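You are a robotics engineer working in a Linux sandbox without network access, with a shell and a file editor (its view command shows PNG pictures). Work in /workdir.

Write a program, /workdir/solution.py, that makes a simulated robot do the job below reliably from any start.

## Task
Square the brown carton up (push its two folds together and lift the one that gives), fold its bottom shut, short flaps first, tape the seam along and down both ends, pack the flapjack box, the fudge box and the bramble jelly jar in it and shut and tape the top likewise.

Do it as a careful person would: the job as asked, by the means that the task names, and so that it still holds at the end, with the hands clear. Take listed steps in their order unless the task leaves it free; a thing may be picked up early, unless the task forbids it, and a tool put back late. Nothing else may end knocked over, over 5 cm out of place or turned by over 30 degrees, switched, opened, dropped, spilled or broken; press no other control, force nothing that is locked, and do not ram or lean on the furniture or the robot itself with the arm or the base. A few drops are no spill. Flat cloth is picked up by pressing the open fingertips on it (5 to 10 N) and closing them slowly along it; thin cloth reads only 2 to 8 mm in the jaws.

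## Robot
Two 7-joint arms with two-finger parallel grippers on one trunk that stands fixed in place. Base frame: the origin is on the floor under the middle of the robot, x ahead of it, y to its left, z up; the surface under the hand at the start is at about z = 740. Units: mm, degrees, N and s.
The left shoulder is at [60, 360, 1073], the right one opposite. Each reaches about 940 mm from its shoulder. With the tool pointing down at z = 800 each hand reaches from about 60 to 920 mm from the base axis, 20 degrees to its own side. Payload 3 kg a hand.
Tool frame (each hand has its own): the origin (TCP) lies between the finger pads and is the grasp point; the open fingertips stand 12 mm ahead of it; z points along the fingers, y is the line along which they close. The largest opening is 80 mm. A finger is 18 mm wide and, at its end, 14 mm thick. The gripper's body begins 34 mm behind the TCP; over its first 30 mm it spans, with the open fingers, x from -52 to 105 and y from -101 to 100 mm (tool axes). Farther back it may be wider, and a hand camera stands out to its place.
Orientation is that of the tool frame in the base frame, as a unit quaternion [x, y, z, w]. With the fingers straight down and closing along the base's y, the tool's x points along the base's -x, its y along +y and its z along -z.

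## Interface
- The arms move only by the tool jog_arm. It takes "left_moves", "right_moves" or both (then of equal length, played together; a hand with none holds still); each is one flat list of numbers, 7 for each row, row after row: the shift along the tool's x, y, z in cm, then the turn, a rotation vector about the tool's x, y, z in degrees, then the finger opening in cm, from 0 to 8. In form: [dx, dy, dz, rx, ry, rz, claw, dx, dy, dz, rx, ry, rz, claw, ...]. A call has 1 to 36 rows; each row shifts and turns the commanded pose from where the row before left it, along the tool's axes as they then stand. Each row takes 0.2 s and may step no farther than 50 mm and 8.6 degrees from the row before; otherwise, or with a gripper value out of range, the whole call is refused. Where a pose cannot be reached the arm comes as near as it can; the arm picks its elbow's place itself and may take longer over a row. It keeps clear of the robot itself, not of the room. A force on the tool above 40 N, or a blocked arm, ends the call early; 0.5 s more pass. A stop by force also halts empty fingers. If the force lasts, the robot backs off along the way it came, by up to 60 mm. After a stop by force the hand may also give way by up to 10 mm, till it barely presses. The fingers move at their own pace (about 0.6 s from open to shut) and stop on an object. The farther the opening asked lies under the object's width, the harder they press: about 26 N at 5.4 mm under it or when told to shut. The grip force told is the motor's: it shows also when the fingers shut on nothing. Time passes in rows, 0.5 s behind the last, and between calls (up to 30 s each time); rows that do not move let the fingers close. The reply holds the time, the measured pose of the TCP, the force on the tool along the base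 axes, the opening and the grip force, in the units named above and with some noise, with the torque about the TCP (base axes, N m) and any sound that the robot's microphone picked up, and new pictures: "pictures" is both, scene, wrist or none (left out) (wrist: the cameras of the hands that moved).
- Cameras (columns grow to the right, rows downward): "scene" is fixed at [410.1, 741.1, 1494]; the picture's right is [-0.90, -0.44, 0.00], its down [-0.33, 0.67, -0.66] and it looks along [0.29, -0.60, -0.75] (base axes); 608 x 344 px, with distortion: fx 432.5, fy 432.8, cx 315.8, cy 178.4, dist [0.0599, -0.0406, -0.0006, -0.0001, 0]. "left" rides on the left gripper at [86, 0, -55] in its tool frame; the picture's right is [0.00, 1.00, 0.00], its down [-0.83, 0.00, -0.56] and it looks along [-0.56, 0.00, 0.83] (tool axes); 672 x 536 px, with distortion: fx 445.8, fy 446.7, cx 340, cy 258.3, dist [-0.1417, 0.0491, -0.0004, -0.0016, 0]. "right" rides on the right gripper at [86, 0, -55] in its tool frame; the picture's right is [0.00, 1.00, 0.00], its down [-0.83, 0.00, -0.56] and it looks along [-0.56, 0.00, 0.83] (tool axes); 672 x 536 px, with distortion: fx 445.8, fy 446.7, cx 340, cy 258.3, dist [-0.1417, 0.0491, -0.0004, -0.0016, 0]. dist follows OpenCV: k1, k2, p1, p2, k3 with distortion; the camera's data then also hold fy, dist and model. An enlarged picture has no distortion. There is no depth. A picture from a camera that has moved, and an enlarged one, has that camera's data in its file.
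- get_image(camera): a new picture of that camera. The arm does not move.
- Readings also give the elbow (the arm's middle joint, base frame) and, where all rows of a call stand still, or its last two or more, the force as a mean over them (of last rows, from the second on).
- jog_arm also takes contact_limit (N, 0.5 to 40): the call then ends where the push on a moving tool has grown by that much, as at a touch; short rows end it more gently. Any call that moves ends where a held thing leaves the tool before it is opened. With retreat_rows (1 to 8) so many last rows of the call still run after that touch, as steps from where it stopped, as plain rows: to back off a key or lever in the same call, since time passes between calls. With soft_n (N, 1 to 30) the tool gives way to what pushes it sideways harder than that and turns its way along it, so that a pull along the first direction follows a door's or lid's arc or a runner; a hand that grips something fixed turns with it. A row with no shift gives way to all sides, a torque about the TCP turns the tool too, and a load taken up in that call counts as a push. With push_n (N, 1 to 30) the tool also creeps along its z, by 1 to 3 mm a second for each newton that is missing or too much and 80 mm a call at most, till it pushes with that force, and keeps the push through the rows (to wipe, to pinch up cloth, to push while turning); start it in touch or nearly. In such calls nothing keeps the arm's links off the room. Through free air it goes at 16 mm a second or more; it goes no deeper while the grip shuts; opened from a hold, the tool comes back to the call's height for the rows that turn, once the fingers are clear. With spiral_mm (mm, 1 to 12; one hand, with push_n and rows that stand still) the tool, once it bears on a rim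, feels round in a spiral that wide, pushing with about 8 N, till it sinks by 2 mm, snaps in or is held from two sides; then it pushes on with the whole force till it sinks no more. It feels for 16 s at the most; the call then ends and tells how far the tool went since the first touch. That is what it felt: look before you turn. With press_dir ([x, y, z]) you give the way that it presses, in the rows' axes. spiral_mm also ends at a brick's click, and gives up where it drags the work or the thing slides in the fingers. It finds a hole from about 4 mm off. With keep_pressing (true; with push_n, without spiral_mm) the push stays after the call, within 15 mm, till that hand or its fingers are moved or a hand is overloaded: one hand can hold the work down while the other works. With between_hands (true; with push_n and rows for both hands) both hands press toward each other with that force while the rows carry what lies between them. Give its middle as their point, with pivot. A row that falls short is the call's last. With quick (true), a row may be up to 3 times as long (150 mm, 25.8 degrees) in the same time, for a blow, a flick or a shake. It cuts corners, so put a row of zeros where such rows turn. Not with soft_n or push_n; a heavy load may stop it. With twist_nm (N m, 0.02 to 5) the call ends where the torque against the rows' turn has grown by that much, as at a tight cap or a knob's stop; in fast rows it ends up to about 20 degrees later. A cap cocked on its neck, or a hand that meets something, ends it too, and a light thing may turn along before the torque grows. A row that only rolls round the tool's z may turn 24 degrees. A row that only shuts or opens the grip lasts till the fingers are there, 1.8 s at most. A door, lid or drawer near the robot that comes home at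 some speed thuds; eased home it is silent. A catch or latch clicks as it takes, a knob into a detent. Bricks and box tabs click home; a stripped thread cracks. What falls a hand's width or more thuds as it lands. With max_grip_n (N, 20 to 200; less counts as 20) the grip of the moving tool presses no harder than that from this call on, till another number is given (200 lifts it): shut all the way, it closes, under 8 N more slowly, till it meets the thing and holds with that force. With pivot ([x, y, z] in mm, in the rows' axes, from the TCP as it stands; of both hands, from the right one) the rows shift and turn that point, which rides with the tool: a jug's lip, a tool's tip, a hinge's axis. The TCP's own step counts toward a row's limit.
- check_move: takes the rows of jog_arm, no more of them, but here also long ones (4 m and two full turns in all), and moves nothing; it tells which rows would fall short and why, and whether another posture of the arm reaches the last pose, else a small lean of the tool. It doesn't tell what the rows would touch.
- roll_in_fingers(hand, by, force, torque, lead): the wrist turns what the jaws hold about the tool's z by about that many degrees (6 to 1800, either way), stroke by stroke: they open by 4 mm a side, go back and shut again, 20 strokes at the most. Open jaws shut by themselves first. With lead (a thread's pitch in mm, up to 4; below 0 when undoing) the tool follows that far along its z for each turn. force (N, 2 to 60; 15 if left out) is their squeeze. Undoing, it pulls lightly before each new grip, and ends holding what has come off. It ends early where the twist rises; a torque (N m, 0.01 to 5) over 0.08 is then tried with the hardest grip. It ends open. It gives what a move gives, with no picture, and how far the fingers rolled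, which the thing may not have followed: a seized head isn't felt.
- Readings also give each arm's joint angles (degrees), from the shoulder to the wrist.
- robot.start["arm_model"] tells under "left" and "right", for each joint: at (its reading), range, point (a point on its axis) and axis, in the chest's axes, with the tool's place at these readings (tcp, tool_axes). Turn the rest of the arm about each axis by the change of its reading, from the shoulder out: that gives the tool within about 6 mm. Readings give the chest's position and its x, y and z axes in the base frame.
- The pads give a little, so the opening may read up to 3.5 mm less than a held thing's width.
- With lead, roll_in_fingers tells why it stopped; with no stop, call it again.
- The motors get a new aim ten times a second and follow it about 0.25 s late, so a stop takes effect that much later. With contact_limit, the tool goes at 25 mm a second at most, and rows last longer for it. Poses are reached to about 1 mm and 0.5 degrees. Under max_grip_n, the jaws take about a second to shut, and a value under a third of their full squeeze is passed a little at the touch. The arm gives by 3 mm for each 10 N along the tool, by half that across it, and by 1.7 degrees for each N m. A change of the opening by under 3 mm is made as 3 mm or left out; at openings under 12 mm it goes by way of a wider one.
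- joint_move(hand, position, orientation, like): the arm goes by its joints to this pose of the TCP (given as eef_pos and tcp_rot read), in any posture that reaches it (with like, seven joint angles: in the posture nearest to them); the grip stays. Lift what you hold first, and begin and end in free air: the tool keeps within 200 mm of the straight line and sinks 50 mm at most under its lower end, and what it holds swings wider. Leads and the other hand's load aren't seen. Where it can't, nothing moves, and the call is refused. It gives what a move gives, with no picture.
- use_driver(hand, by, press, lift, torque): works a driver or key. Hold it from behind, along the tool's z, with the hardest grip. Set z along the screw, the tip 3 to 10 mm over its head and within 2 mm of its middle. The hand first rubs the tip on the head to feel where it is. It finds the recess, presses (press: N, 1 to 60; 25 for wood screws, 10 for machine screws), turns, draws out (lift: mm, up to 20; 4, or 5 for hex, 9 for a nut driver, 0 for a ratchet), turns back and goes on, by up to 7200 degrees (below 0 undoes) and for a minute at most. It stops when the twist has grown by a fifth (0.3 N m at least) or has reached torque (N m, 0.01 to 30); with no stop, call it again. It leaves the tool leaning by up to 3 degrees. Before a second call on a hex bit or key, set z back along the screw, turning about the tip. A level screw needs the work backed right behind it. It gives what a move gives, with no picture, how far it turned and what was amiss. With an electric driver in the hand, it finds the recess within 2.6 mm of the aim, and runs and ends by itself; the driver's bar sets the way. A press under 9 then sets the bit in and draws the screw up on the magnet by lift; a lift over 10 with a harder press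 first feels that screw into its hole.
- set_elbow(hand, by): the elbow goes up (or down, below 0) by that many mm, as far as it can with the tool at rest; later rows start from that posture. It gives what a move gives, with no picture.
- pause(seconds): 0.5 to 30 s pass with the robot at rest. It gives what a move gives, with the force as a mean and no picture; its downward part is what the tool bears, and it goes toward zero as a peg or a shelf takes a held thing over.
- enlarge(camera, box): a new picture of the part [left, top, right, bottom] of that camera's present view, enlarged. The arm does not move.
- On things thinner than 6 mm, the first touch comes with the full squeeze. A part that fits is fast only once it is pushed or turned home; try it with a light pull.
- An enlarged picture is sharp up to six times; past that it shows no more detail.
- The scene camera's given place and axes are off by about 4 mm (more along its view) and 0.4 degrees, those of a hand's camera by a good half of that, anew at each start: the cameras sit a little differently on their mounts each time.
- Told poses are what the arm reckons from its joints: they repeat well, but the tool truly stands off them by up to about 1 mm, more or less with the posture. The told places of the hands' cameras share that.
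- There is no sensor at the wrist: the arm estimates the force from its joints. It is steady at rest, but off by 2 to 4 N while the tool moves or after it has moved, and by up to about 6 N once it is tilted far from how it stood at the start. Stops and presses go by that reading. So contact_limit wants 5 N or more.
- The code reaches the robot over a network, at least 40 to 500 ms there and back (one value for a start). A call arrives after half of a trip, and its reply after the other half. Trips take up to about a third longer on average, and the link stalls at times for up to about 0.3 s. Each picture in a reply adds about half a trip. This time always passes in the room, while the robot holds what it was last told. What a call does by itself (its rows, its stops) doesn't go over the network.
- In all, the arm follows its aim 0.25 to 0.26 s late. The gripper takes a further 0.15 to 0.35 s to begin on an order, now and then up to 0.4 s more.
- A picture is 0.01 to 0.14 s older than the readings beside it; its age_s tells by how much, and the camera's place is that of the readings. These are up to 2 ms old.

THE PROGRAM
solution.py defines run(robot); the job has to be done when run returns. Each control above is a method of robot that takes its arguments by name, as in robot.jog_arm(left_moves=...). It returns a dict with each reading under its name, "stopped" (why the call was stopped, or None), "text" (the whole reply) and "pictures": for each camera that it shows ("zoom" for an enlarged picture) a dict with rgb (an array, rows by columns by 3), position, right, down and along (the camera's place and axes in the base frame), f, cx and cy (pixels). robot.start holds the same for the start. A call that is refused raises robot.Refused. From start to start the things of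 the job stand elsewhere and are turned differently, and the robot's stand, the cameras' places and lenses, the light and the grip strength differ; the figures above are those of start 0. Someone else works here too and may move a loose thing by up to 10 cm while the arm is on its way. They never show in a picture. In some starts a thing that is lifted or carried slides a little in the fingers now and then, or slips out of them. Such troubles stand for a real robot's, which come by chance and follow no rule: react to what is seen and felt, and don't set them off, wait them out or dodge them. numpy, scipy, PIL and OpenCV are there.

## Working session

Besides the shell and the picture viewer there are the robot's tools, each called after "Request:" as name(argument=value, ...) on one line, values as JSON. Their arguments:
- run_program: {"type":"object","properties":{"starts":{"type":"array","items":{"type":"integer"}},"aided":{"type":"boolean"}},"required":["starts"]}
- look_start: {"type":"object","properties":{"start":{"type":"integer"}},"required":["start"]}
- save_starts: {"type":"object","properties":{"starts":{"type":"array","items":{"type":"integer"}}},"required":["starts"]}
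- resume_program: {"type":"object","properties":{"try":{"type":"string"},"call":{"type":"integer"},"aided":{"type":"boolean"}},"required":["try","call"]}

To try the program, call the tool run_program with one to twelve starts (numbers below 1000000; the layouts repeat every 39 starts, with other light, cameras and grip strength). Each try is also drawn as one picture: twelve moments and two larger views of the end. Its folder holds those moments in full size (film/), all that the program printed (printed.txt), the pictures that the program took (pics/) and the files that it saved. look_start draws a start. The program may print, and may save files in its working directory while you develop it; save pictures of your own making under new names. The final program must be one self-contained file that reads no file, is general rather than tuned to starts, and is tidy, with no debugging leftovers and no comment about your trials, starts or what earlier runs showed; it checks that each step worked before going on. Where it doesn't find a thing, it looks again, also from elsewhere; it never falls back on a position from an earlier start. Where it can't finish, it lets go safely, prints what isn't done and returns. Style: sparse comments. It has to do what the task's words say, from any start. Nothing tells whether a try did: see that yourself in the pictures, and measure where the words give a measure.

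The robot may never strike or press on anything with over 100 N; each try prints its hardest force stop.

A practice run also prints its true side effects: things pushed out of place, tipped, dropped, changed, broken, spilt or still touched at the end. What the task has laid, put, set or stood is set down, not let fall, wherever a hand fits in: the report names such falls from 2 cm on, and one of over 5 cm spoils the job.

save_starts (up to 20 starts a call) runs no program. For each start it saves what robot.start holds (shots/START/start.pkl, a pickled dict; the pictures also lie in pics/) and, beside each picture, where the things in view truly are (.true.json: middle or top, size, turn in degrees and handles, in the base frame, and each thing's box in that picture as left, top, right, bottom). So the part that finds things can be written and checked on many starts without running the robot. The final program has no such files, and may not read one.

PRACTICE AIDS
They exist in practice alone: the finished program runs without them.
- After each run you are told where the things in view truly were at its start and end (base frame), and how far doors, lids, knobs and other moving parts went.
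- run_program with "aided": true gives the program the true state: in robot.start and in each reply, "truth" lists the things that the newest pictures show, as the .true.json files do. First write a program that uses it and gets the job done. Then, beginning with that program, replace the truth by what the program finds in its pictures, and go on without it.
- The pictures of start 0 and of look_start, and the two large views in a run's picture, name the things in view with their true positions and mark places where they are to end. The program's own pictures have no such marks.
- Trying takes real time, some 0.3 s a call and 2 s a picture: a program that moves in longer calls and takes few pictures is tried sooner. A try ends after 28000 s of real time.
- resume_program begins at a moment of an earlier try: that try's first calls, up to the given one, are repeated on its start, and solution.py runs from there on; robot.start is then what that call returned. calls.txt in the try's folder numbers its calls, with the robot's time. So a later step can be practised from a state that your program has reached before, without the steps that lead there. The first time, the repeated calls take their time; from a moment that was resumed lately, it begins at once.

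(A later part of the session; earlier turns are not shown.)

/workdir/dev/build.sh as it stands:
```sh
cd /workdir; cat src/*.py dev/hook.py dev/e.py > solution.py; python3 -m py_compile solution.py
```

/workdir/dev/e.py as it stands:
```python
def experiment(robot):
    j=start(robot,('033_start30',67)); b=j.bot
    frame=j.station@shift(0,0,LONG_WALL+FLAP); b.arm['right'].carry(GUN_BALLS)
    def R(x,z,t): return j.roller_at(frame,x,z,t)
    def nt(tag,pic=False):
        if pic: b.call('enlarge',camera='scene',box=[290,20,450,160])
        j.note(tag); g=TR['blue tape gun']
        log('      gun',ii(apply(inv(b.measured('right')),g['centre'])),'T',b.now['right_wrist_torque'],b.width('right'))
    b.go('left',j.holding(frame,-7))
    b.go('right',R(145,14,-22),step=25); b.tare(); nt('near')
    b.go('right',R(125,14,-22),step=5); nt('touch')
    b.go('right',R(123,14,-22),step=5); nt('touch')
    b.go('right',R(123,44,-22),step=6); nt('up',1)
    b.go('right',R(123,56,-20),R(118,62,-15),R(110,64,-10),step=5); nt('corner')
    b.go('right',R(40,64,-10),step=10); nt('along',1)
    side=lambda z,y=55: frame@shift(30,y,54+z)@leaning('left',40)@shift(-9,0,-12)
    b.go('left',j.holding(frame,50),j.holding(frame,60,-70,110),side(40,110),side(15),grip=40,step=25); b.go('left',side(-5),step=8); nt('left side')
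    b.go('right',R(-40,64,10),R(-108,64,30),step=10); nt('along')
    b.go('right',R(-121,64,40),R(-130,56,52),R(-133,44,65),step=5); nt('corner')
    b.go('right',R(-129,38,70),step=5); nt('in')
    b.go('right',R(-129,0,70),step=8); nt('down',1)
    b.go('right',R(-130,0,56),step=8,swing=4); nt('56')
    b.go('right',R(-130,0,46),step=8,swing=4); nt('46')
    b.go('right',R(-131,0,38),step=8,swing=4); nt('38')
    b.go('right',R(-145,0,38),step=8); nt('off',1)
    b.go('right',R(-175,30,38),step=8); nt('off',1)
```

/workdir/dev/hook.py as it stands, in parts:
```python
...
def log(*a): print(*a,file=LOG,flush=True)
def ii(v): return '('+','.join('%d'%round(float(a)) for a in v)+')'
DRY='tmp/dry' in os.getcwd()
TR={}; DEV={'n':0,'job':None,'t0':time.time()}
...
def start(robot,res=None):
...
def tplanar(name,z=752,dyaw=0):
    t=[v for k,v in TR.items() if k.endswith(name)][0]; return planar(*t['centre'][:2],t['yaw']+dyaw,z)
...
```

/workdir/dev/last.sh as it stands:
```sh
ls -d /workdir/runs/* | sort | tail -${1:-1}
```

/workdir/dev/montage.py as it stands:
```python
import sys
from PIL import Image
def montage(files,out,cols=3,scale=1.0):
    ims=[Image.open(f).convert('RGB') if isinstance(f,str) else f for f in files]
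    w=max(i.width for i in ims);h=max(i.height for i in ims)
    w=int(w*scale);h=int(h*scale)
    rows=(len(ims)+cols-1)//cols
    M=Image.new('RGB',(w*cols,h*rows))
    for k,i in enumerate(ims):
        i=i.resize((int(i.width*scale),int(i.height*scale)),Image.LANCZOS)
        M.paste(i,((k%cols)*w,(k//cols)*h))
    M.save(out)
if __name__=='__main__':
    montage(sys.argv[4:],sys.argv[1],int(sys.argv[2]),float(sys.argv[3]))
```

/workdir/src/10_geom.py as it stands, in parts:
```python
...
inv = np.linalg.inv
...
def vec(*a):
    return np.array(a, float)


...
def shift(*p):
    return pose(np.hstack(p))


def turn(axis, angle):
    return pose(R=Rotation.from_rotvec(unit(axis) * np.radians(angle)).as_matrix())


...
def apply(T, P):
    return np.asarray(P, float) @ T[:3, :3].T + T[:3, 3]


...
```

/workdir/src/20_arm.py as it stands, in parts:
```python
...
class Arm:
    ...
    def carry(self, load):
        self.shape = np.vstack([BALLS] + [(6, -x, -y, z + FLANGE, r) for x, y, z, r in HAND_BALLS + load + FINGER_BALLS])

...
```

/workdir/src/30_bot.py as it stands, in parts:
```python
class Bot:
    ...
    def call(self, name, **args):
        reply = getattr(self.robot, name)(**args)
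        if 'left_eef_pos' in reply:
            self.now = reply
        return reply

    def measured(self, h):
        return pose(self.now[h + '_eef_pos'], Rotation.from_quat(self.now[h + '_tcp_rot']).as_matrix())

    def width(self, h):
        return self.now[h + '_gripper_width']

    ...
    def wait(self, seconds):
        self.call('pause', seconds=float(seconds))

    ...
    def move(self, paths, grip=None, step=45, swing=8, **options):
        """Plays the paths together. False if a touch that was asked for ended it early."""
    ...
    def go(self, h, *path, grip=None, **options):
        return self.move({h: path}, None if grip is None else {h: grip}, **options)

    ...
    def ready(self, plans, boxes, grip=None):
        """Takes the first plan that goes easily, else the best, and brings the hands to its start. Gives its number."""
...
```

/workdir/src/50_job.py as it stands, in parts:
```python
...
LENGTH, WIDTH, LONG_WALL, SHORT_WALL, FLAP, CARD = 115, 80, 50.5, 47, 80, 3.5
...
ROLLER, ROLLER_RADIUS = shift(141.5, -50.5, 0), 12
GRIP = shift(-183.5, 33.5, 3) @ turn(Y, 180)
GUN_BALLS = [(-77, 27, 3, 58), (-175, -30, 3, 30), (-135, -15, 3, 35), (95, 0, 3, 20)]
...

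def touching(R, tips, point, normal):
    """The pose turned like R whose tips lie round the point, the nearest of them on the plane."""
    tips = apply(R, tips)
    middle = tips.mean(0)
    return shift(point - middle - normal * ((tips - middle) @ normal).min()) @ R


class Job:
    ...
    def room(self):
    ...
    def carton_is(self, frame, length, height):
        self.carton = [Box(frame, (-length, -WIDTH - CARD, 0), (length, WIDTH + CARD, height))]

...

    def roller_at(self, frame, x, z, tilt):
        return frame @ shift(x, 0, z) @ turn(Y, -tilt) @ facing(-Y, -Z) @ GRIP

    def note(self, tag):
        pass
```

Request:
resume_program(try="033_start30", call=67, aided=true)

```text
start 30: the program ran to its end; ended at 216 s after 2 calls; force stops 0; side effects: treat box back bottom is still touched; treat box front bottom is still touched; treat gun is still touched; picture: runs/035_start30/film.png
truly, at the start (base frame, mm): brown carton middle [632.0, 126.0, 754.0], turned -90.0 degrees; flapjack box middle [642.0, 387.0, 772.0], turned 146.0 degrees; brown carton inside top [587.0, 126.0, 835.0], turned -90.0 degrees; fudge box middle [484.0, 296.0, 770.0], turned 45.0 degrees; bramble jelly jar middle [773.0, 326.0, 783.0], turned 125.0 degrees; brown carton back wall middle [632.0, -34.0, 763.0], turned to 178.0 degrees (shut 90.0, open 0.0); brown carton back bottom flap middle [541.0, -34.0, 763.0], turned to 0.0 degrees (shut 90.0, open 0.0); brown carton back top flap middle [723.0, -34.0, 763.0], turned to 0.0 degrees (shut 90.0, open 0.0); packing board middle [632.0, 26.0, 746.0], turned -90.0 degrees; brown carton front bottom flap middle [541.0, 126.0, 754.0], turned to 0.0 degrees (shut 90.0, open 0.0); brown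 carton left wall middle [632.0, 161.0, 760.0], turned to 2.0 degrees (shut 90.0, open 0.0); brown carton front top flap middle [723.0, 126.0, 754.0], turned to 0.0 degrees (shut 90.0, open 0.0); brown carton left bottom flap middle [545.0, 161.0, 760.0], turned to 0.0 degrees (shut 90.0, open 0.0); brown carton left top flap middle [719.0, 161.0, 760.0], turned to 0.0 degrees (shut 90.0, open 0.0); blue tape gun middle [636.0, -277.0, 781.0], turned 5.0 degrees; apple middle [398.0, 754.0, 827.0], turned -160.0 degrees
truly, at the end (base frame, mm): brown carton middle [614.0, 118.0, 883.0], turned 180.0 degrees; flapjack box middle [642.0, 387.0, 772.0], turned 146.0 degrees; brown carton inside top [614.0, 36.0, 928.0], turned 180.0 degrees; fudge box middle [484.0, 296.0, 770.0], turned 45.0 degrees; bramble jelly jar middle [773.0, 326.0, 783.0], turned 125.0 degrees; brown carton right bottom flap middle [536.0, 35.0, 926.0], turned to 95.3 degrees (shut 90.0, open 0.0); blue tape gun middle [849.0, 35.0, 1064.0], turned 174.0 degrees; brown carton back bottom flap middle [610.0, -5.0, 934.0], turned to 90.5 degrees (shut 90.0, open 0.0); brown carton front bottom flap middle [614.0, 77.0, 934.0], turned to 90.4 degrees (shut 90.0, open 0.0); brown carton right wall middle [495.0, 36.0, 883.0], turned to 88.6 degrees (shut 90.0, open 0.0); brown carton left bottom flap middle [688.0, 37.0, 928.0], turned to 93.7 degrees (shut 90.0, open 0.0); brown carton right top flap middle [495.0, 36.0, 796.0], turned to 0.2 degrees (shut 90.0, open 0.0); brown carton front top flap middle [614.0, 117.0, 792.0], turned to 0.7 degrees (shut 90.0, open 0.0); brown carton left wall middle [729.0, 36.0, 883.0], turned to 88.6 degrees (shut 90.0, open 0.0); packing board middle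 [632.0, 26.0, 746.0], turned -90.0 degrees; brown carton left top flap middle [729.0, 36.0, 796.0], turned to 0.0 degrees (shut 90.0, open 0.0)
truly, parts that move: brown carton back wall turns from 90 (shut) to 0 (open) degrees: 178 at the start, 178 to 178 on the way, 178 at the end; brown carton back bottom flap turns from 90 (shut) to 0 (open) degrees: 0 at the start, 0 to 90.5 on the way, 90.5 at the end; brown carton back top flap turns from 90 (shut) to 0 (open) degrees: 0 at the start, 0 to 0 on the way, 0 at the end; brown carton front bottom flap turns from 90 (shut) to 0 (open) degrees: 0 at the start, 0 to 90.4 on the way, 90.4 at the end; brown carton left wall turns from 90 (shut) to 0 (open) degrees: 2 at the start, 2 to 88.6 on the way, 88.6 at the end; brown carton front top flap turns from 90 (shut) to 0 (open) degrees: 0 at the start, 0 to 0.9 on the way, 0.7 at the end; brown carton left bottom flap turns from 90 (shut) to 0 (open) degrees: 0 at the start, 0 to 93.7 on the way, 93.7 at the end; brown carton left top flap turns from 90 (shut) to 0 (open) degrees: 0 at the start, 0 to 0 on the way, 0 at the end
```

```bash
cd /workdir && D=$(sh dev/last.sh); cut -c1-125 $D/log.txt; python3 dev/montage.py tmp/m.png 3 0.7 $D/pics/*zoom.png
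```

```text
  ! 69 jog_arm  {'right hand out of reach, approached as far as the arm can': 'row 4 (row 4: the arm is stretched; short by 1
Traceback (most recent call last):
  File "solution.py", line 617, in run
    try: experiment(robot)
         ~~~~~~~~~~^^^^^^^
  File "solution.py", line 635, in experiment
    b.go('right',R(145,14,-22),step=25); b.tare(); nt('near')
    ~~~~^^^^^^^^^^^^^^^^^^^^^^^^^^^^^^^
  File "solution.py", line 268, in go
    return self.move({h: path}, None if grip is None else {h: grip}, **options)
           ~~~~~~~~~^^^^^^^^^^^^^^^^^^^^^^^^^^^^^^^^^^^^^^^^^^^^^^^^^^^^^^^^^^^
  File "solution.py", line 260, in move
    raise Trouble('a hand did not reach its place')
<run_path>.Trouble: a hand did not reach its place

end call 69 real 10 sTraceback (most recent call last):
  File "/workdir/dev/montage.py", line 14, in <module>
    montage(sys.argv[4:],sys.argv[1],int(sys.argv[2]),float(sys.argv[3]))
    ~~~~~~~^^^^^^^^^^^^^^^^^^^^^^^^^^^^^^^^^^^^^^^^^^^^^^^^^^^^^^^^^^^^^^
  File "/workdir/dev/montage.py", line 4, in montage
    ims=[Image.open(f).convert('RGB') if isinstance(f,str) else f for f in files]
         ~~~~~~~~~~^^^
    fp = builtins.open(filename, "rb")
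FileNotFoundError: [Errno 2] No such file or directory: '/workdir/runs/035_start30/pics/*zoom.png'
```

View /workdir/tmp/m.png

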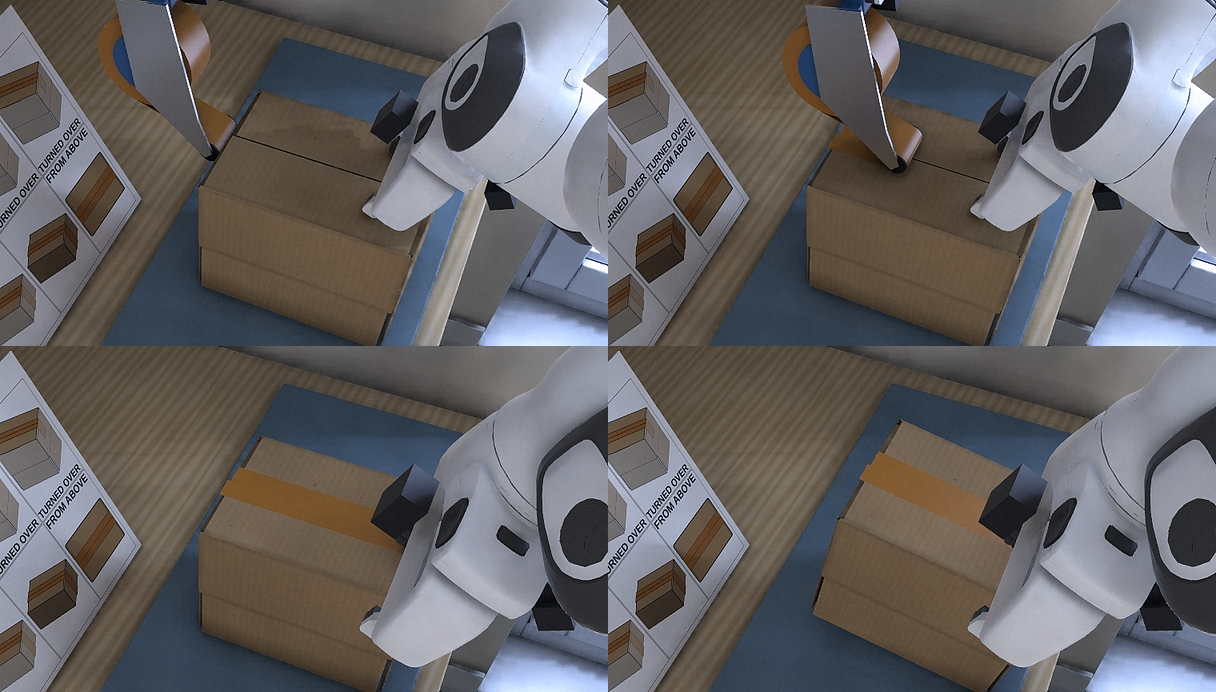

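```bash
cd /workdir && sed -i 's/R(145,14,-22)/R(138,14,-15)/; s/,-22)/,-15)/g; s/R(123,56,-20)/R(123,56,-15)/' dev/e.py && sh dev/build.sh
```

```text
(no output)
```

Request:
resume_program(try="033_start30", call=67, aided=true)

```text
start 30: the program ran to its end; ended at 258 s after 23 calls; force stops 0; side effects: treat box front bottom is still touched; treat gun is still touched; picture: runs/036_start30/film.png
truly, at the start (base frame, mm): brown carton middle [632.0, 126.0, 754.0], turned -90.0 degrees; flapjack box middle [642.0, 387.0, 772.0], turned 146.0 degrees; brown carton inside top [587.0, 126.0, 835.0], turned -90.0 degrees; fudge box middle [484.0, 296.0, 770.0], turned 45.0 degrees; bramble jelly jar middle [773.0, 326.0, 783.0], turned 125.0 degrees; brown carton back wall middle [632.0, -34.0, 763.0], turned to 178.0 degrees (shut 90.0, open 0.0); brown carton back bottom flap middle [541.0, -34.0, 763.0], turned to 0.0 degrees (shut 90.0, open 0.0); brown carton back top flap middle [723.0, -34.0, 763.0], turned to 0.0 degrees (shut 90.0, open 0.0); packing board middle [632.0, 26.0, 746.0], turned -90.0 degrees; brown carton front bottom flap middle [541.0, 126.0, 754.0], turned to 0.0 degrees (shut 90.0, open 0.0); brown carton left wall middle [632.0, 161.0, 760.0], turned to 2.0 degrees (shut 90.0, open 0.0); brown carton front top flap middle [723.0, 126.0, 754.0], turned to 0.0 degrees (shut 90.0, open 0.0); brown carton left bottom flap middle [545.0, 161.0, 760.0], turned to 0.0 degrees (shut 90.0, open 0.0); brown carton left top flap middle [719.0, 161.0, 760.0], turned to 0.0 degrees (shut 90.0, open 0.0); blue tape gun middle [636.0, -277.0, 781.0], turned 5.0 degrees; apple middle [398.0, 754.0, 827.0], turned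 -160.0 degrees
truly, at the end (base frame, mm): brown carton middle [615.0, 118.0, 883.0], turned -180.0 degrees; flapjack box middle [642.0, 387.0, 772.0], turned 146.0 degrees; brown carton inside top [615.0, 36.0, 928.0], turned -180.0 degrees; fudge box middle [484.0, 296.0, 770.0], turned 45.0 degrees; bramble jelly jar middle [773.0, 326.0, 783.0], turned 125.0 degrees; brown carton front bottom flap middle [615.0, 78.0, 934.0], turned to 90.4 degrees (shut 90.0, open 0.0); blue tape gun middle [390.0, 36.0, 1055.0], turned 2.0 degrees; brown carton left bottom flap middle [689.0, 37.0, 928.0], turned to 93.7 degrees (shut 90.0, open 0.0); brown carton back bottom flap middle [611.0, -5.0, 934.0], turned to 90.4 degrees (shut 90.0, open 0.0); brown carton right bottom flap middle [537.0, 35.0, 926.0], turned to 95.3 degrees (shut 90.0, open 0.0); brown carton left wall middle [730.0, 36.0, 883.0], turned to 88.6 degrees (shut 90.0, open 0.0); brown carton back wall middle [611.0, -45.0, 883.0], turned to 91.4 degrees (shut 90.0, open 0.0); brown carton front top flap middle [615.0, 118.0, 792.0], turned to 0.8 degrees (shut 90.0, open 0.0); brown carton right wall middle [496.0, 36.0, 883.0], turned to 88.6 degrees (shut 90.0, open 0.0); brown carton left top flap middle [730.0, 36.0, 796.0], turned to 0.0 degrees (shut 90.0, open 0.0); packing board middle [632.0, 26.0, 746.0], turned -90.0 degrees
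truly, parts that move: brown carton back wall turns from 90 (shut) to 0 (open) degrees: 178 at the start, 91.4 to 178 on the way, 91.4 at the end; brown carton back bottom flap turns from 90 (shut) to 0 (open) degrees: 0 at the start, 0 to 90.5 on the way, 90.4 at the end; brown carton back top flap turns from 90 (shut) to 0 (open) degrees: 0 at the start, 0 to 0 on the way, 0 at the end; brown carton front bottom flap turns from 90 (shut) to 0 (open) degrees: 0 at the start, 0 to 90.4 on the way, 90.4 at the end; brown carton left wall turns from 90 (shut) to 0 (open) degrees: 2 at the start, 2 to 88.6 on the way, 88.6 at the end; brown carton front top flap turns from 90 (shut) to 0 (open) degrees: 0 at the start, 0 to 0.9 on the way, 0.8 at the end; brown carton left bottom flap turns from 90 (shut) to 0 (open) degrees: 0 at the start, 0 to 93.7 on the way, 93.7 at the end; brown carton left top flap turns from 90 (shut) to 0 (open) degrees: 0 at the start, 0 to 0 on the way, 0 at the end
```

```bash
cd /workdir && D=$(sh dev/last.sh); cut -c1-125 $D/log.txt; python3 dev/montage.py tmp/m.png 3 0.7 $D/pics/*zoom.png
```

```text
69 217s near l e(0,-1,6) F(0,0,0) r e(0,0,0) F(0,0,0) | br(-18,92,131) ba(-22,-71,131) 180.0 90 bbf=90 fbf=90 lbf=94 lw=89 rb
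      gun (-43,18,3) T [-0.15, -0.16, -0.21] 21.8
  ! 70 jog_arm  {'heard': 'rip'}
70 218s touch l e(0,-1,6) F(-2,-1,-1) r e(1,-1,0) F(4,0,0) | br(-18,92,131) ba(-22,-71,131) 180.0 90 bbf=90 fbf=90 lbf=94 lw=
      gun (-43,18,3) T [-0.02, -0.89, -0.3] 22.1
71 219s touch l e(-1,-1,6) F(-2,0,0) r e(1,-1,0) F(4,0,0) | br(-18,92,131) ba(-22,-71,131) 180.0 90 bbf=90 fbf=90 lbf=94 lw=8
      gun (-42,18,3) T [-0.15, -0.82, -0.19] 22.1
  ! 72 jog_arm  {'heard': 'rip'}
73 221s up l e(-1,-1,6) F(-2,0,0) r e(1,-1,0) F(4,-2,0) | br(-18,92,131) ba(-22,-72,131) 180.0 90 bbf=90 fbf=90 lbf=94 lw=89 
      gun (-42,18,3) T [-0.13, -0.89, -0.25] 22.1
  ! 74 jog_arm  {'heard': 'rip'}
74 224s corner l e(-1,-1,6) F(-2,0,-1) r e(-1,0,1) F(1,1,6) | br(-18,92,131) ba(-22,-72,131) 180.0 90 bbf=90 fbf=90 lbf=94 lw
      gun (-43,18,4) T [-0.02, 0.1, 0.12] 21.8
  ! 75 jog_arm  {'heard': 'rip'}
76 226s along l e(-1,-1,6) F(-2,-1,-1) r e(0,0,1) F(1,2,4) | br(-18,92,131) ba(-22,-72,131) 180.0 90 bbf=90 fbf=90 lbf=94 lw=
      gun (-42,18,3) T [-0.1, 0.24, -0.16] 21.8
  ! 77 jog_arm  {'heard': 'rip'}
78 233s left side l e(0,0,4) F(-1,-1,-3) r e(0,0,1) F(0,0,4) | br(-18,92,131) ba(-22,-72,131) 180.0 90 bbf=90 fbf=90 lbf=94 l
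      gun (-43,17,3) T [-0.03, 0.17, -0.21] 21.8
  ! 79 jog_arm  {'heard': 'rip, rip, rip, rip'}
79 239s along l e(0,0,4) F(-1,-1,-3) r e(0,0,1) F(0,1,5) | br(-18,92,131) ba(-22,-72,131) 180.0 90 bbf=90 fbf=90 lbf=94 lw=89
      gun (-43,17,3) T [0.07, -0.26, -0.16] 21.8
80 246s corner l e(0,0,4) F(0,-1,-3) r e(0,0,1) F(-1,-2,1) | br(-18,92,131) ba(-22,-72,131) 180.0 90 bbf=90 fbf=90 lbf=94 lw=
      gun (-43,17,3) T [-0.02, 0.02, -0.25] 21.8
81 248s in l e(0,0,4) F(0,-1,-3) r e(-1,0,-1) F(-3,-1,-1) | br(-18,92,131) ba(-22,-72,131) 180.0 90 bbf=90 fbf=90 lbf=94 lw=8
      gun (-43,17,4) T [0.08, 0.36, -0.2] 21.8
83 250s down l e(0,0,4) F(0,-1,-3) r e(-1,0,1) F(-4,-2,1) | br(-17,92,131) ba(-21,-72,131) 180.0 90 bbf=90 fbf=90 lbf=94 lw=8
      gun (-43,17,3) T [-0.03, 0.43, -0.32] 21.8
84 252s 56 l e(0,0,4) F(1,-1,-4) r e(0,0,1) F(-1,0,1) | br(-17,92,131) ba(-21,-72,131) -180.0 90 bbf=90 fbf=90 lbf=94 lw=89 r
      gun (-42,17,3) T [-0.2, 0.18, -0.2] 21.8
85 253s 46 l e(0,0,4) F(1,-1,-4) r e(0,0,1) F(-3,0,1) | br(-17,92,131) ba(-21,-72,131) -180.0 90 bbf=90 fbf=90 lbf=94 lw=89 r
      gun (-43,17,3) T [-0.13, 0.18, -0.16] 21.8
  ! 86 jog_arm  {'heard': 'snap'}
86 255s 38 l e(0,0,4) F(2,-1,-3) r e(0,0,1) F(-2,0,2) | br(-17,92,131) ba(-21,-71,131) -180.0 90 bbf=90 fbf=90 lbf=94 lw=89 r
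      gun (-43,18,4) T [0.08, 0.63, -0.12] 22.1
88 256s off l e(0,0,4) F(0,0,-3) r e(0,0,1) F(1,-1,0) | br(-17,92,131) ba(-21,-72,131) -180.0 90 bbf=90 fbf=90 lbf=94 lw=89 r
      gun (-43,17,3) T [-0.08, 0.03, 0.0] 22.1
90 258s off l e(0,0,4) F(1,0,-4) r e(0,0,0) F(1,1,1) | br(-17,92,131) ba(-21,-71,131) -180.0 90 bbf=90 fbf=90 lbf=94 lw=89 rb
      gun (-43,17,3) T [-0.06, 0.1, -0.11] 22.1
end call 90 real 144 s
```

View /workdir/tmp/m.png

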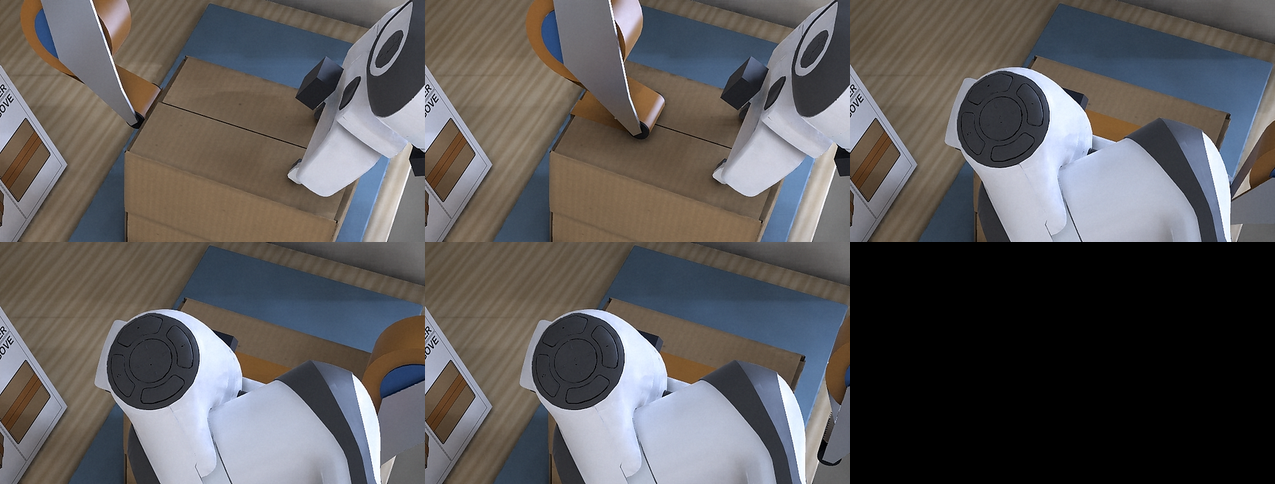

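```bash
cd /workdir
python3 - <<'E'
s=open('src/50_job.py').read()
s=s.replace('''def touching(''','''def viewing(target, bearing, slope, distance):
    """The hand whose camera sees the target from that bearing, `slope` degrees off the vertical."""
    return shift(target) @ turn(Z, bearing) @ turn(Y, slope) @ shift(0, 0, distance) @ turn(X, 180) @ turn(Y, 34) @ shift(-86, 0, 55)


def touching(''',1)
open('src/50_job.py','w').write(s)
E
cat > dev/e.py <<'E'
def experiment(robot):
    j=start(robot,None if DRY else ('036_start30',90)); b=j.bot
    if DRY: j.board=tplanar('packing board',dyaw=90); j.station=j.board@shift(-20,10,0)
    frame=j.station@shift(0,0,LONG_WALL+FLAP); b.arm['right'].carry(GUN_BALLS)
    j.carton_is(j.station,119,185)
    if not DRY:
        b.move({'right':[j.roller_at(frame,-175,110,38),shift(50,-260,30)@j.roller_at(frame,-175,110,20)],'left':[shift(0,20,30)@b.aim['left'],shift(0,40,120)@b.aim['left']]})
    for tg,be,sl in (((-118,0,30),165,55),((118,0,30),50,55)):
        b.ready([{'left':[frame@viewing(vec(*tg),be,sl,d)]} for d in (240,280)],j.room())
        b.call('get_image',camera='left')
E
sh dev/build.sh; python3 dev/dry.py 30 | cut -c1-150 | grep -v "e(0"
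```

```text
    ready 0 [1.0] [array([ 25., -22.,  18., 153.,  -7.,  29.,  34.]), None]
    ready 0 [0.0, 0.0] None
Traceback (most recent call last):
  File "<string>", line 622, in run
  File "<string>", line 639, in experiment
  File "<string>", line 310, in ready
Trouble: the arms have no posture for their next move

end call 2 real 0 s
```

```bash
cd /workdir && sed -i 's/((118,0,30),50,55)/((118,0,30),62,45)/; s/for d in (240,280)/for d in (240,200)/' dev/e.py; sh dev/build.sh; python3 dev/dry.py 30 | cut -c1-150 | grep -v "e(0"
```

```text
    ready 0 [1.0] [array([ 25., -22.,  18., 153.,  -7.,  29.,  34.]), None]
    ready 0 [1.0] [None, None]
  ?? call 3 arm gap -31 bad 0
end call 4 real 0 s
```

Request:
resume_program(try="036_start30", call=90, aided=true)

```text
start 30: the program ran to its end; ended at 261 s after 1 calls; force stops 0; side effects: treat gun is still touched; picture: runs/037_start30/film.png
truly, at the start (base frame, mm): brown carton middle [632.0, 126.0, 754.0], turned -90.0 degrees; flapjack box middle [642.0, 387.0, 772.0], turned 146.0 degrees; brown carton inside top [587.0, 126.0, 835.0], turned -90.0 degrees; fudge box middle [484.0, 296.0, 770.0], turned 45.0 degrees; bramble jelly jar middle [773.0, 326.0, 783.0], turned 125.0 degrees; brown carton back wall middle [632.0, -34.0, 763.0], turned to 178.0 degrees (shut 90.0, open 0.0); brown carton back bottom flap middle [541.0, -34.0, 763.0], turned to 0.0 degrees (shut 90.0, open 0.0); brown carton back top flap middle [723.0, -34.0, 763.0], turned to 0.0 degrees (shut 90.0, open 0.0); packing board middle [632.0, 26.0, 746.0], turned -90.0 degrees; brown carton front bottom flap middle [541.0, 126.0, 754.0], turned to 0.0 degrees (shut 90.0, open 0.0); brown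 carton left wall middle [632.0, 161.0, 760.0], turned to 2.0 degrees (shut 90.0, open 0.0); brown carton front top flap middle [723.0, 126.0, 754.0], turned to 0.0 degrees (shut 90.0, open 0.0); brown carton left bottom flap middle [545.0, 161.0, 760.0], turned to 0.0 degrees (shut 90.0, open 0.0); brown carton left top flap middle [719.0, 161.0, 760.0], turned to 0.0 degrees (shut 90.0, open 0.0); blue tape gun middle [636.0, -277.0, 781.0], turned 5.0 degrees; apple middle [398.0, 754.0, 827.0], turned -160.0 degrees
truly, at the end (base frame, mm): brown carton middle [614.0, 120.0, 883.0], turned -180.0 degrees; flapjack box middle [642.0, 387.0, 772.0], turned 146.0 degrees; brown carton inside top [614.0, 38.0, 928.0], turned -180.0 degrees; fudge box middle [484.0, 296.0, 770.0], turned 45.0 degrees; bramble jelly jar middle [773.0, 326.0, 783.0], turned 125.0 degrees; blue tape gun middle [460.0, -158.0, 1164.0], turned 0.0 degrees; brown carton front bottom flap middle [614.0, 79.0, 934.0], turned to 90.4 degrees (shut 90.0, open 0.0); brown carton left bottom flap middle [689.0, 39.0, 928.0], turned to 93.7 degrees (shut 90.0, open 0.0); brown carton back bottom flap middle [610.0, -3.0, 934.0], turned to 90.4 degrees (shut 90.0, open 0.0); brown carton right bottom flap middle [536.0, 37.0, 926.0], turned to 95.3 degrees (shut 90.0, open 0.0); brown carton left wall middle [729.0, 38.0, 883.0], turned to 88.6 degrees (shut 90.0, open 0.0); brown carton right wall middle [495.0, 38.0, 883.0], turned to 88.6 degrees (shut 90.0, open 0.0); brown carton back wall middle [610.0, -44.0, 883.0], turned to 91.4 degrees (shut 90.0, open 0.0); brown carton front top flap middle [614.0, 119.0, 792.0], turned to 1.4 degrees (shut 90.0, open 0.0); brown carton left top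 flap middle [729.0, 38.0, 796.0], turned to 0.0 degrees (shut 90.0, open 0.0); brown carton right top flap middle [496.0, 38.0, 796.0], turned to 0.2 degrees (shut 90.0, open 0.0)
truly, parts that move: brown carton back wall turns from 90 (shut) to 0 (open) degrees: 178 at the start, 91.4 to 178 on the way, 91.4 at the end; brown carton back bottom flap turns from 90 (shut) to 0 (open) degrees: 0 at the start, 0 to 90.5 on the way, 90.4 at the end; brown carton back top flap turns from 90 (shut) to 0 (open) degrees: 0 at the start, 0 to 0 on the way, 0 at the end; brown carton front bottom flap turns from 90 (shut) to 0 (open) degrees: 0 at the start, 0 to 90.4 on the way, 90.4 at the end; brown carton left wall turns from 90 (shut) to 0 (open) degrees: 2 at the start, 2 to 88.6 on the way, 88.6 at the end; brown carton front top flap turns from 90 (shut) to 0 (open) degrees: 0 at the start, 0 to 1.4 on the way, 1.4 at the end; brown carton left bottom flap turns from 90 (shut) to 0 (open) degrees: 0 at the start, 0 to 93.7 on the way, 93.7 at the end; brown carton left top flap turns from 90 (shut) to 0 (open) degrees: 0 at the start, 0 to 0 on the way, 0 at the end
```

```bash
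cd /workdir && D=$(sh dev/last.sh); cut -c1-125 $D/log.txt; ls $D/pics; python3 dev/montage.py tmp/m.png 2 1 $(ls $D/pics/*left.png | tail -2)
```

```text
  ! 91 jog_arm stopped in row 9 (right hand): the arm was blocked; the commanded pose is now the measured one {'the right wri
Traceback (most recent call last):
  File "solution.py", line 622, in run
    try: experiment(robot)
         ~~~~~~~~~~^^^^^^^
  File "solution.py", line 637, in experiment
    b.move({'right':[j.roller_at(frame,-175,110,38),shift(50,-260,30)@j.roller_at(frame,-175,110,20)],'left':[shift(0,20,30)@
    ~~~~~~^^^^^^^^^^^^^^^^^^^^^^^^^^^^^^^^^^^^^^^^^^^^^^^^^^^^^^^^^^^^^^^^^^^^^^^^^^^^^^^^^^^^^^^^^^^^^^^^^^^^^^^^^^^^^^^^^^^
  File "solution.py", line 264, in move
    raise Trouble('a move was stopped: ' + reply['stopped'])
<run_path>.Trouble: a move was stopped: stopped in row 9 (right hand): the arm was blocked; the commanded pose is now the mea

end call 91 real 165 s
124_zoom.json
124_zoom.pngls: cannot access '/workdir/runs/037_start30/pics/*left.png': No such file or directory
Traceback (most recent call last):
  File "/workdir/dev/montage.py", line 14, in <module>
    montage(sys.argv[4:],sys.argv[1],int(sys.argv[2]),float(sys.argv[3]))
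    ~~~~~~~^^^^^^^^^^^^^^^^^^^^^^^^^^^^^^^^^^^^^^^^^^^^^^^^^^^^^^^^^^^^^^
  File "/workdir/dev/montage.py", line 5, in montage
    w=max(i.width for i in ims);h=max(i.height for i in ims)
ValueError: max() iterable argument is empty
```

View /workdir/tmp/m.png

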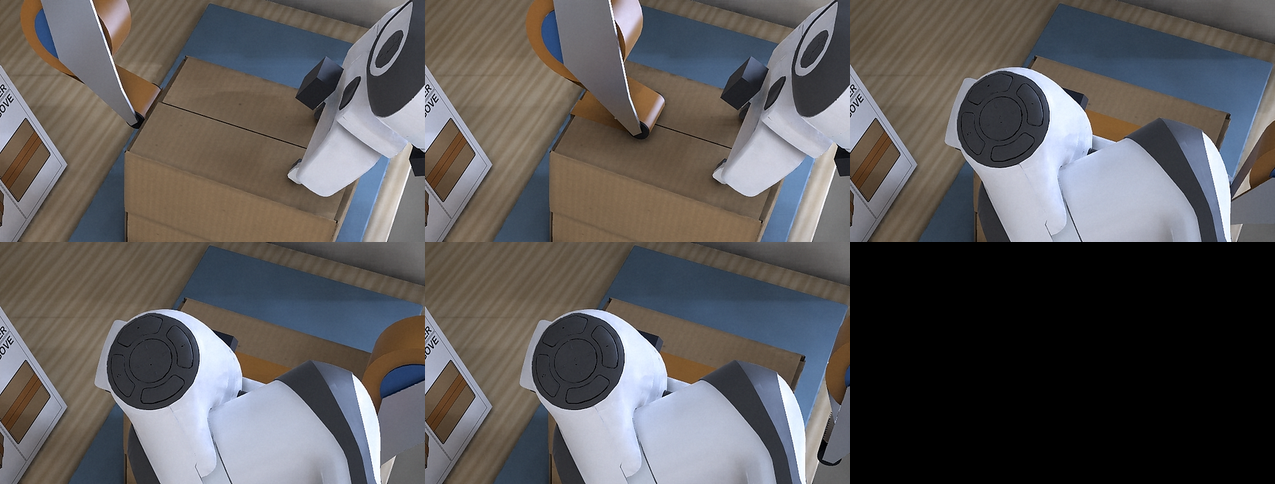

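```bash
cd /workdir && python3 - <<'E'
s=open('src/50_job.py').read()
s=s.replace('''    def roller_at(''','''    def return_gun(self):
        bot = self.bot
        grip = self.gun @ ROLLER @ GRIP
        path = [shift(0, 0, z) @ grip for z in (240, 25, 0)]
        bot.ready([{'right': path}], self.room())
        bot.go('right', path[1])
        bot.go('right', path[2], step=8)
        bot.go('right', grip, grip=45)
        bot.wait(.5)
        bot.arm['right'].carry([])
        bot.go('right', path[1], path[0])
        self.note('gun back')

    def roller_at(''',1)
open('src/50_job.py','w').write(s)
s=open('dev/e.py').read()
a=s.index("    if not DRY:\n"); b=s.index("    for tg,be")
s=s[:a]+'''    if DRY: j.gun=tplanar('tape gun',z=781)
    else: b.move({'right':[j.roller_at(frame,-175,110,38)],'left':[shift(0,20,30)@b.aim['left'],shift(0,60,120)@b.aim['left']]})
    j.return_gun()
'''+s[b:]
open('dev/e.py','w').write(s)
E
sed -i '1i import os,sys\nif __name__=="__main__" and os.path.exists(sys.argv[1]): os.remove(sys.argv[1])' dev/montage.py
sh dev/build.sh; python3 dev/dry.py 30 | cut -c1-150 | grep -v "e(0"
```

```text
    ready 0 [1.0] [None, array([ 38.,   2., -31., 124.,   1.,  55.,   1.])]
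    ready 0 [1.0] [array([ 25., -22.,  18., 153.,  -7.,  29.,  34.]), None]
    ready 0 [1.0] [None, None]
end call 10 real 0 s
```

Request:
resume_program(try="036_start30", call=90, aided=true)

```text
start 30: the program ran to its end; ended at 282 s after 11 calls; force stops 0; side effects: none; picture: runs/038_start30/film.png
truly, at the start (base frame, mm): brown carton middle [632.0, 126.0, 754.0], turned -90.0 degrees; flapjack box middle [642.0, 387.0, 772.0], turned 146.0 degrees; brown carton inside top [587.0, 126.0, 835.0], turned -90.0 degrees; fudge box middle [484.0, 296.0, 770.0], turned 45.0 degrees; bramble jelly jar middle [773.0, 326.0, 783.0], turned 125.0 degrees; brown carton back wall middle [632.0, -34.0, 763.0], turned to 178.0 degrees (shut 90.0, open 0.0); brown carton back bottom flap middle [541.0, -34.0, 763.0], turned to 0.0 degrees (shut 90.0, open 0.0); brown carton back top flap middle [723.0, -34.0, 763.0], turned to 0.0 degrees (shut 90.0, open 0.0); packing board middle [632.0, 26.0, 746.0], turned -90.0 degrees; brown carton front bottom flap middle [541.0, 126.0, 754.0], turned to 0.0 degrees (shut 90.0, open 0.0); brown carton left wall middle [632.0, 161.0, 760.0], turned to 2.0 degrees (shut 90.0, open 0.0); brown carton front top flap middle [723.0, 126.0, 754.0], turned to 0.0 degrees (shut 90.0, open 0.0); brown carton left bottom flap middle [545.0, 161.0, 760.0], turned to 0.0 degrees (shut 90.0, open 0.0); brown carton left top flap middle [719.0, 161.0, 760.0], turned to 0.0 degrees (shut 90.0, open 0.0); blue tape gun middle [636.0, -277.0, 781.0], turned 5.0 degrees; apple middle [398.0, 754.0, 827.0], turned -160.0 degrees
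truly, at the end (base frame, mm): brown carton middle [614.0, 120.0, 883.0], turned -180.0 degrees; flapjack box middle [642.0, 387.0, 772.0], turned 146.0 degrees; brown carton inside top [614.0, 38.0, 928.0], turned -180.0 degrees; fudge box middle [484.0, 296.0, 770.0], turned 45.0 degrees; bramble jelly jar middle [773.0, 326.0, 783.0], turned 125.0 degrees; brown carton left bottom flap middle [689.0, 39.0, 928.0], turned to 93.7 degrees (shut 90.0, open 0.0); brown carton left wall middle [729.0, 38.0, 883.0], turned to 88.6 degrees (shut 90.0, open 0.0); brown carton front bottom flap middle [614.0, 79.0, 934.0], turned to 90.4 degrees (shut 90.0, open 0.0); brown carton back bottom flap middle [610.0, -3.0, 934.0], turned to 90.3 degrees (shut 90.0, open 0.0); blue tape gun middle [643.0, -296.0, 781.0], turned 4.0 degrees; brown carton left top flap middle [729.0, 38.0, 796.0], turned to 0.0 degrees (shut 90.0, open 0.0); brown carton right bottom flap middle [536.0, 37.0, 926.0], turned to 95.3 degrees (shut 90.0, open 0.0); brown carton back wall middle [610.0, -44.0, 883.0], turned to 91.4 degrees (shut 90.0, open 0.0); brown carton front top flap middle [614.0, 119.0, 792.0], turned to 1.4 degrees (shut 90.0, open 0.0); carton leaflet middle [960.0, 225.0, 873.0], turned -91.0 degrees; brown carton right wall middle [495.0, 38.0, 883.0], turned to 88.6 degrees (shut 90.0, open 0.0)
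truly, parts that move: brown carton back wall turns from 90 (shut) to 0 (open) degrees: 178 at the start, 91.4 to 178 on the way, 91.4 at the end; brown carton back bottom flap turns from 90 (shut) to 0 (open) degrees: 0 at the start, 0 to 90.4 on the way, 90.3 at the end; brown carton back top flap turns from 90 (shut) to 0 (open) degrees: 0 at the start, 0 to 0.4 on the way, 0.4 at the end; brown carton front bottom flap turns from 90 (shut) to 0 (open) degrees: 0 at the start, 0 to 90.4 on the way, 90.4 at the end; brown carton left wall turns from 90 (shut) to 0 (open) degrees: 2 at the start, 2 to 88.6 on the way, 88.6 at the end; brown carton front top flap turns from 90 (shut) to 0 (open) degrees: 0 at the start, 0 to 1.4 on the way, 1.4 at the end; brown carton left bottom flap turns from 90 (shut) to 0 (open) degrees: 0 at the start, 0 to 93.7 on the way, 93.7 at the end; brown carton left top flap turns from 90 (shut) to 0 (open) degrees: 0 at the start, 0 to 0 on the way, 0 at the end
```

```bash
cd /workdir && D=$(sh dev/last.sh); cut -c1-125 $D/log.txt; ls $D/pics; python3 dev/montage.py tmp/m.png 2 1 $(ls $D/pics/*left.png | tail -2)
```

```text
    ready 0 [0.37] [None, array([ 30.,   2., -26., 123.,   1.,  55.,  -0.])]
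97 273s gun back l e(0,0,-1) F(0,-1,-16) r e(-1,-1,0) F(3,-2,2) | br(-18,94,131) ba(-22,-70,131) -180.0 90 bbf=90 fbf=90 ftf=
    ready 0 [1.0] [None, None]
  ! 99 get_image  {'taken': ''}
    ready 0 [1.0] [array([  18.,   43.,   -2.,   58.,   12.,   81., -103.]), None]
  ! 101 get_image  {'taken': ''}
end call 101 real 51 s
125_zoom.json
125_zoom.png
135_left.json
135_left.png
137_left.json
137_left.png
```

View /workdir/tmp/m.png

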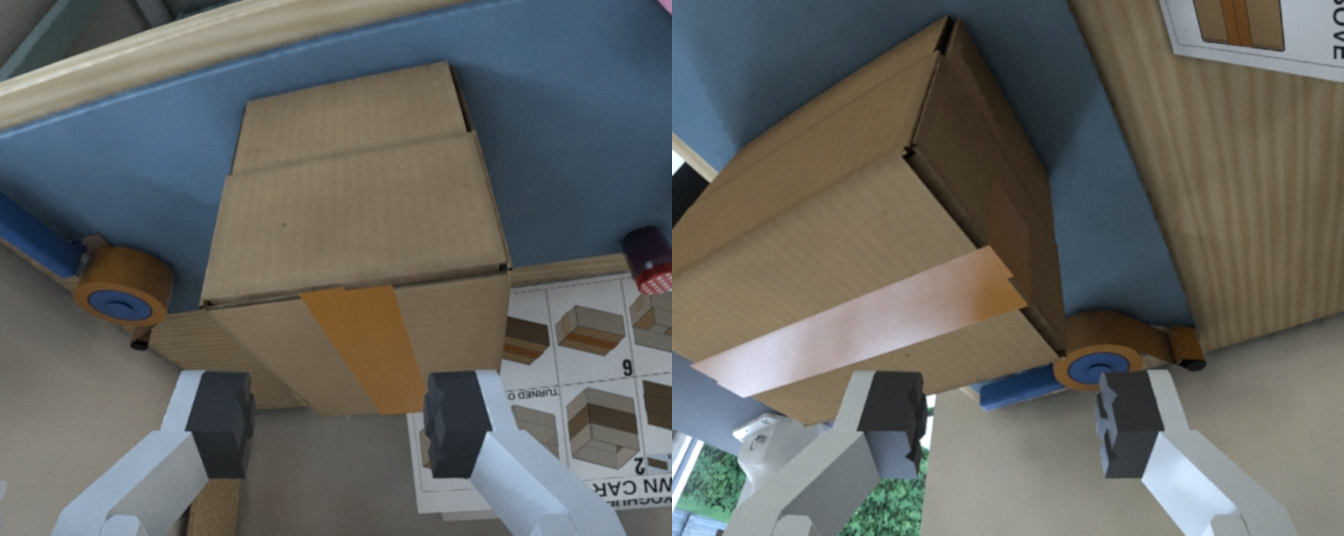

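```bash
cd /workdir
cat > dev/e.py <<'E'
def experiment(robot):
    j=start(robot,('036_start30',80)); b=j.bot
    frame=j.station@shift(0,0,LONG_WALL+FLAP); b.arm['right'].carry(GUN_BALLS)
    def R(x,z,t): return j.roller_at(frame,x,z,t)
    def nt(tag):
        j.note(tag); g=TR['blue tape gun']
        log('      gun',ii(apply(inv(b.measured('right')),g['centre'])),'T',b.now['right_wrist_torque'],b.width('right'))
    for x in (-129,-128,-127,-126):
        b.go('right',R(x,40,70),step=5); nt('in %d'%x)
    for z in (30,20,10,0):
        b.go('right',R(-126,z,70),step=8); nt('down %d'%z)
    for t in (55,48,43,39):
        b.go('right',R(-127,0,t),step=8,swing=4); nt('t %d'%t)
    b.go('right',R(-145,0,39),step=8); nt('off')
    b.move({'right':[R(-175,110,38)],'left':[shift(0,20,30)@b.aim['left'],shift(0,60,120)@b.aim['left']]})
    j.return_gun()
    b.ready([{'left':[frame@viewing(vec(-118,0,30),165,55,240)]}],j.room())
    b.call('get_image',camera='left')
E
sh dev/build.sh
```

```text
(no output)
```

Request:
resume_program(try="036_start30", call=80, aided=true)

```text
start 30: the program ran to its end; ended at 278 s after 22 calls; force stops 0; side effects: none; picture: runs/039_start30/film.png
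truly, at the start (base frame, mm): brown carton middle [632.0, 126.0, 754.0], turned -90.0 degrees; flapjack box middle [642.0, 387.0, 772.0], turned 146.0 degrees; brown carton inside top [587.0, 126.0, 835.0], turned -90.0 degrees; fudge box middle [484.0, 296.0, 770.0], turned 45.0 degrees; bramble jelly jar middle [773.0, 326.0, 783.0], turned 125.0 degrees; brown carton back wall middle [632.0, -34.0, 763.0], turned to 178.0 degrees (shut 90.0, open 0.0); brown carton back bottom flap middle [541.0, -34.0, 763.0], turned to 0.0 degrees (shut 90.0, open 0.0); brown carton back top flap middle [723.0, -34.0, 763.0], turned to 0.0 degrees (shut 90.0, open 0.0); packing board middle [632.0, 26.0, 746.0], turned -90.0 degrees; brown carton front bottom flap middle [541.0, 126.0, 754.0], turned to 0.0 degrees (shut 90.0, open 0.0); brown carton left wall middle [632.0, 161.0, 760.0], turned to 2.0 degrees (shut 90.0, open 0.0); brown carton front top flap middle [723.0, 126.0, 754.0], turned to 0.0 degrees (shut 90.0, open 0.0); brown carton left bottom flap middle [545.0, 161.0, 760.0], turned to 0.0 degrees (shut 90.0, open 0.0); brown carton left top flap middle [719.0, 161.0, 760.0], turned to 0.0 degrees (shut 90.0, open 0.0); blue tape gun middle [636.0, -277.0, 781.0], turned 5.0 degrees; apple middle [398.0, 754.0, 827.0], turned -160.0 degrees
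truly, at the end (base frame, mm): brown carton middle [614.0, 121.0, 883.0], turned -180.0 degrees; flapjack box middle [642.0, 387.0, 772.0], turned 146.0 degrees; brown carton inside top [614.0, 39.0, 928.0], turned -180.0 degrees; fudge box middle [484.0, 296.0, 770.0], turned 45.0 degrees; bramble jelly jar middle [773.0, 326.0, 783.0], turned 125.0 degrees; brown carton right bottom flap middle [536.0, 38.0, 926.0], turned to 95.3 degrees (shut 90.0, open 0.0); brown carton right wall middle [496.0, 38.0, 883.0], turned to 88.6 degrees (shut 90.0, open 0.0); brown carton front bottom flap middle [614.0, 80.0, 934.0], turned to 90.4 degrees (shut 90.0, open 0.0); brown carton back bottom flap middle [611.0, -2.0, 934.0], turned to 90.3 degrees (shut 90.0, open 0.0); brown carton right top flap middle [496.0, 38.0, 796.0], turned to 0.2 degrees (shut 90.0, open 0.0); blue tape gun middle [643.0, -296.0, 781.0], turned 4.0 degrees; brown carton back wall middle [611.0, -43.0, 883.0], turned to 91.4 degrees (shut 90.0, open 0.0); brown carton left bottom flap middle [689.0, 40.0, 928.0], turned to 93.7 degrees (shut 90.0, open 0.0); brown carton front top flap middle [614.0, 120.0, 792.0], turned to 1.7 degrees (shut 90.0, open 0.0); brown carton back top flap middle [611.0, -43.0, 792.0], turned to 0.4 degrees (shut 90.0, open 0.0); brown carton left wall middle [729.0, 40.0, 883.0], turned to 88.6 degrees (shut 90.0, open 0.0)
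truly, parts that move: brown carton back wall turns from 90 (shut) to 0 (open) degrees: 178 at the start, 91.4 to 178 on the way, 91.4 at the end; brown carton back bottom flap turns from 90 (shut) to 0 (open) degrees: 0 at the start, 0 to 90.5 on the way, 90.3 at the end; brown carton back top flap turns from 90 (shut) to 0 (open) degrees: 0 at the start, 0 to 0.4 on the way, 0.4 at the end; brown carton front bottom flap turns from 90 (shut) to 0 (open) degrees: 0 at the start, 0 to 90.4 on the way, 90.4 at the end; brown carton left wall turns from 90 (shut) to 0 (open) degrees: 2 at the start, 2 to 88.6 on the way, 88.6 at the end; brown carton front top flap turns from 90 (shut) to 0 (open) degrees: 0 at the start, 0 to 1.7 on the way, 1.7 at the end; brown carton left bottom flap turns from 90 (shut) to 0 (open) degrees: 0 at the start, 0 to 93.7 on the way, 93.7 at the end; brown carton left top flap turns from 90 (shut) to 0 (open) degrees: 0 at the start, 0 to 0 on the way, 0 at the end
```

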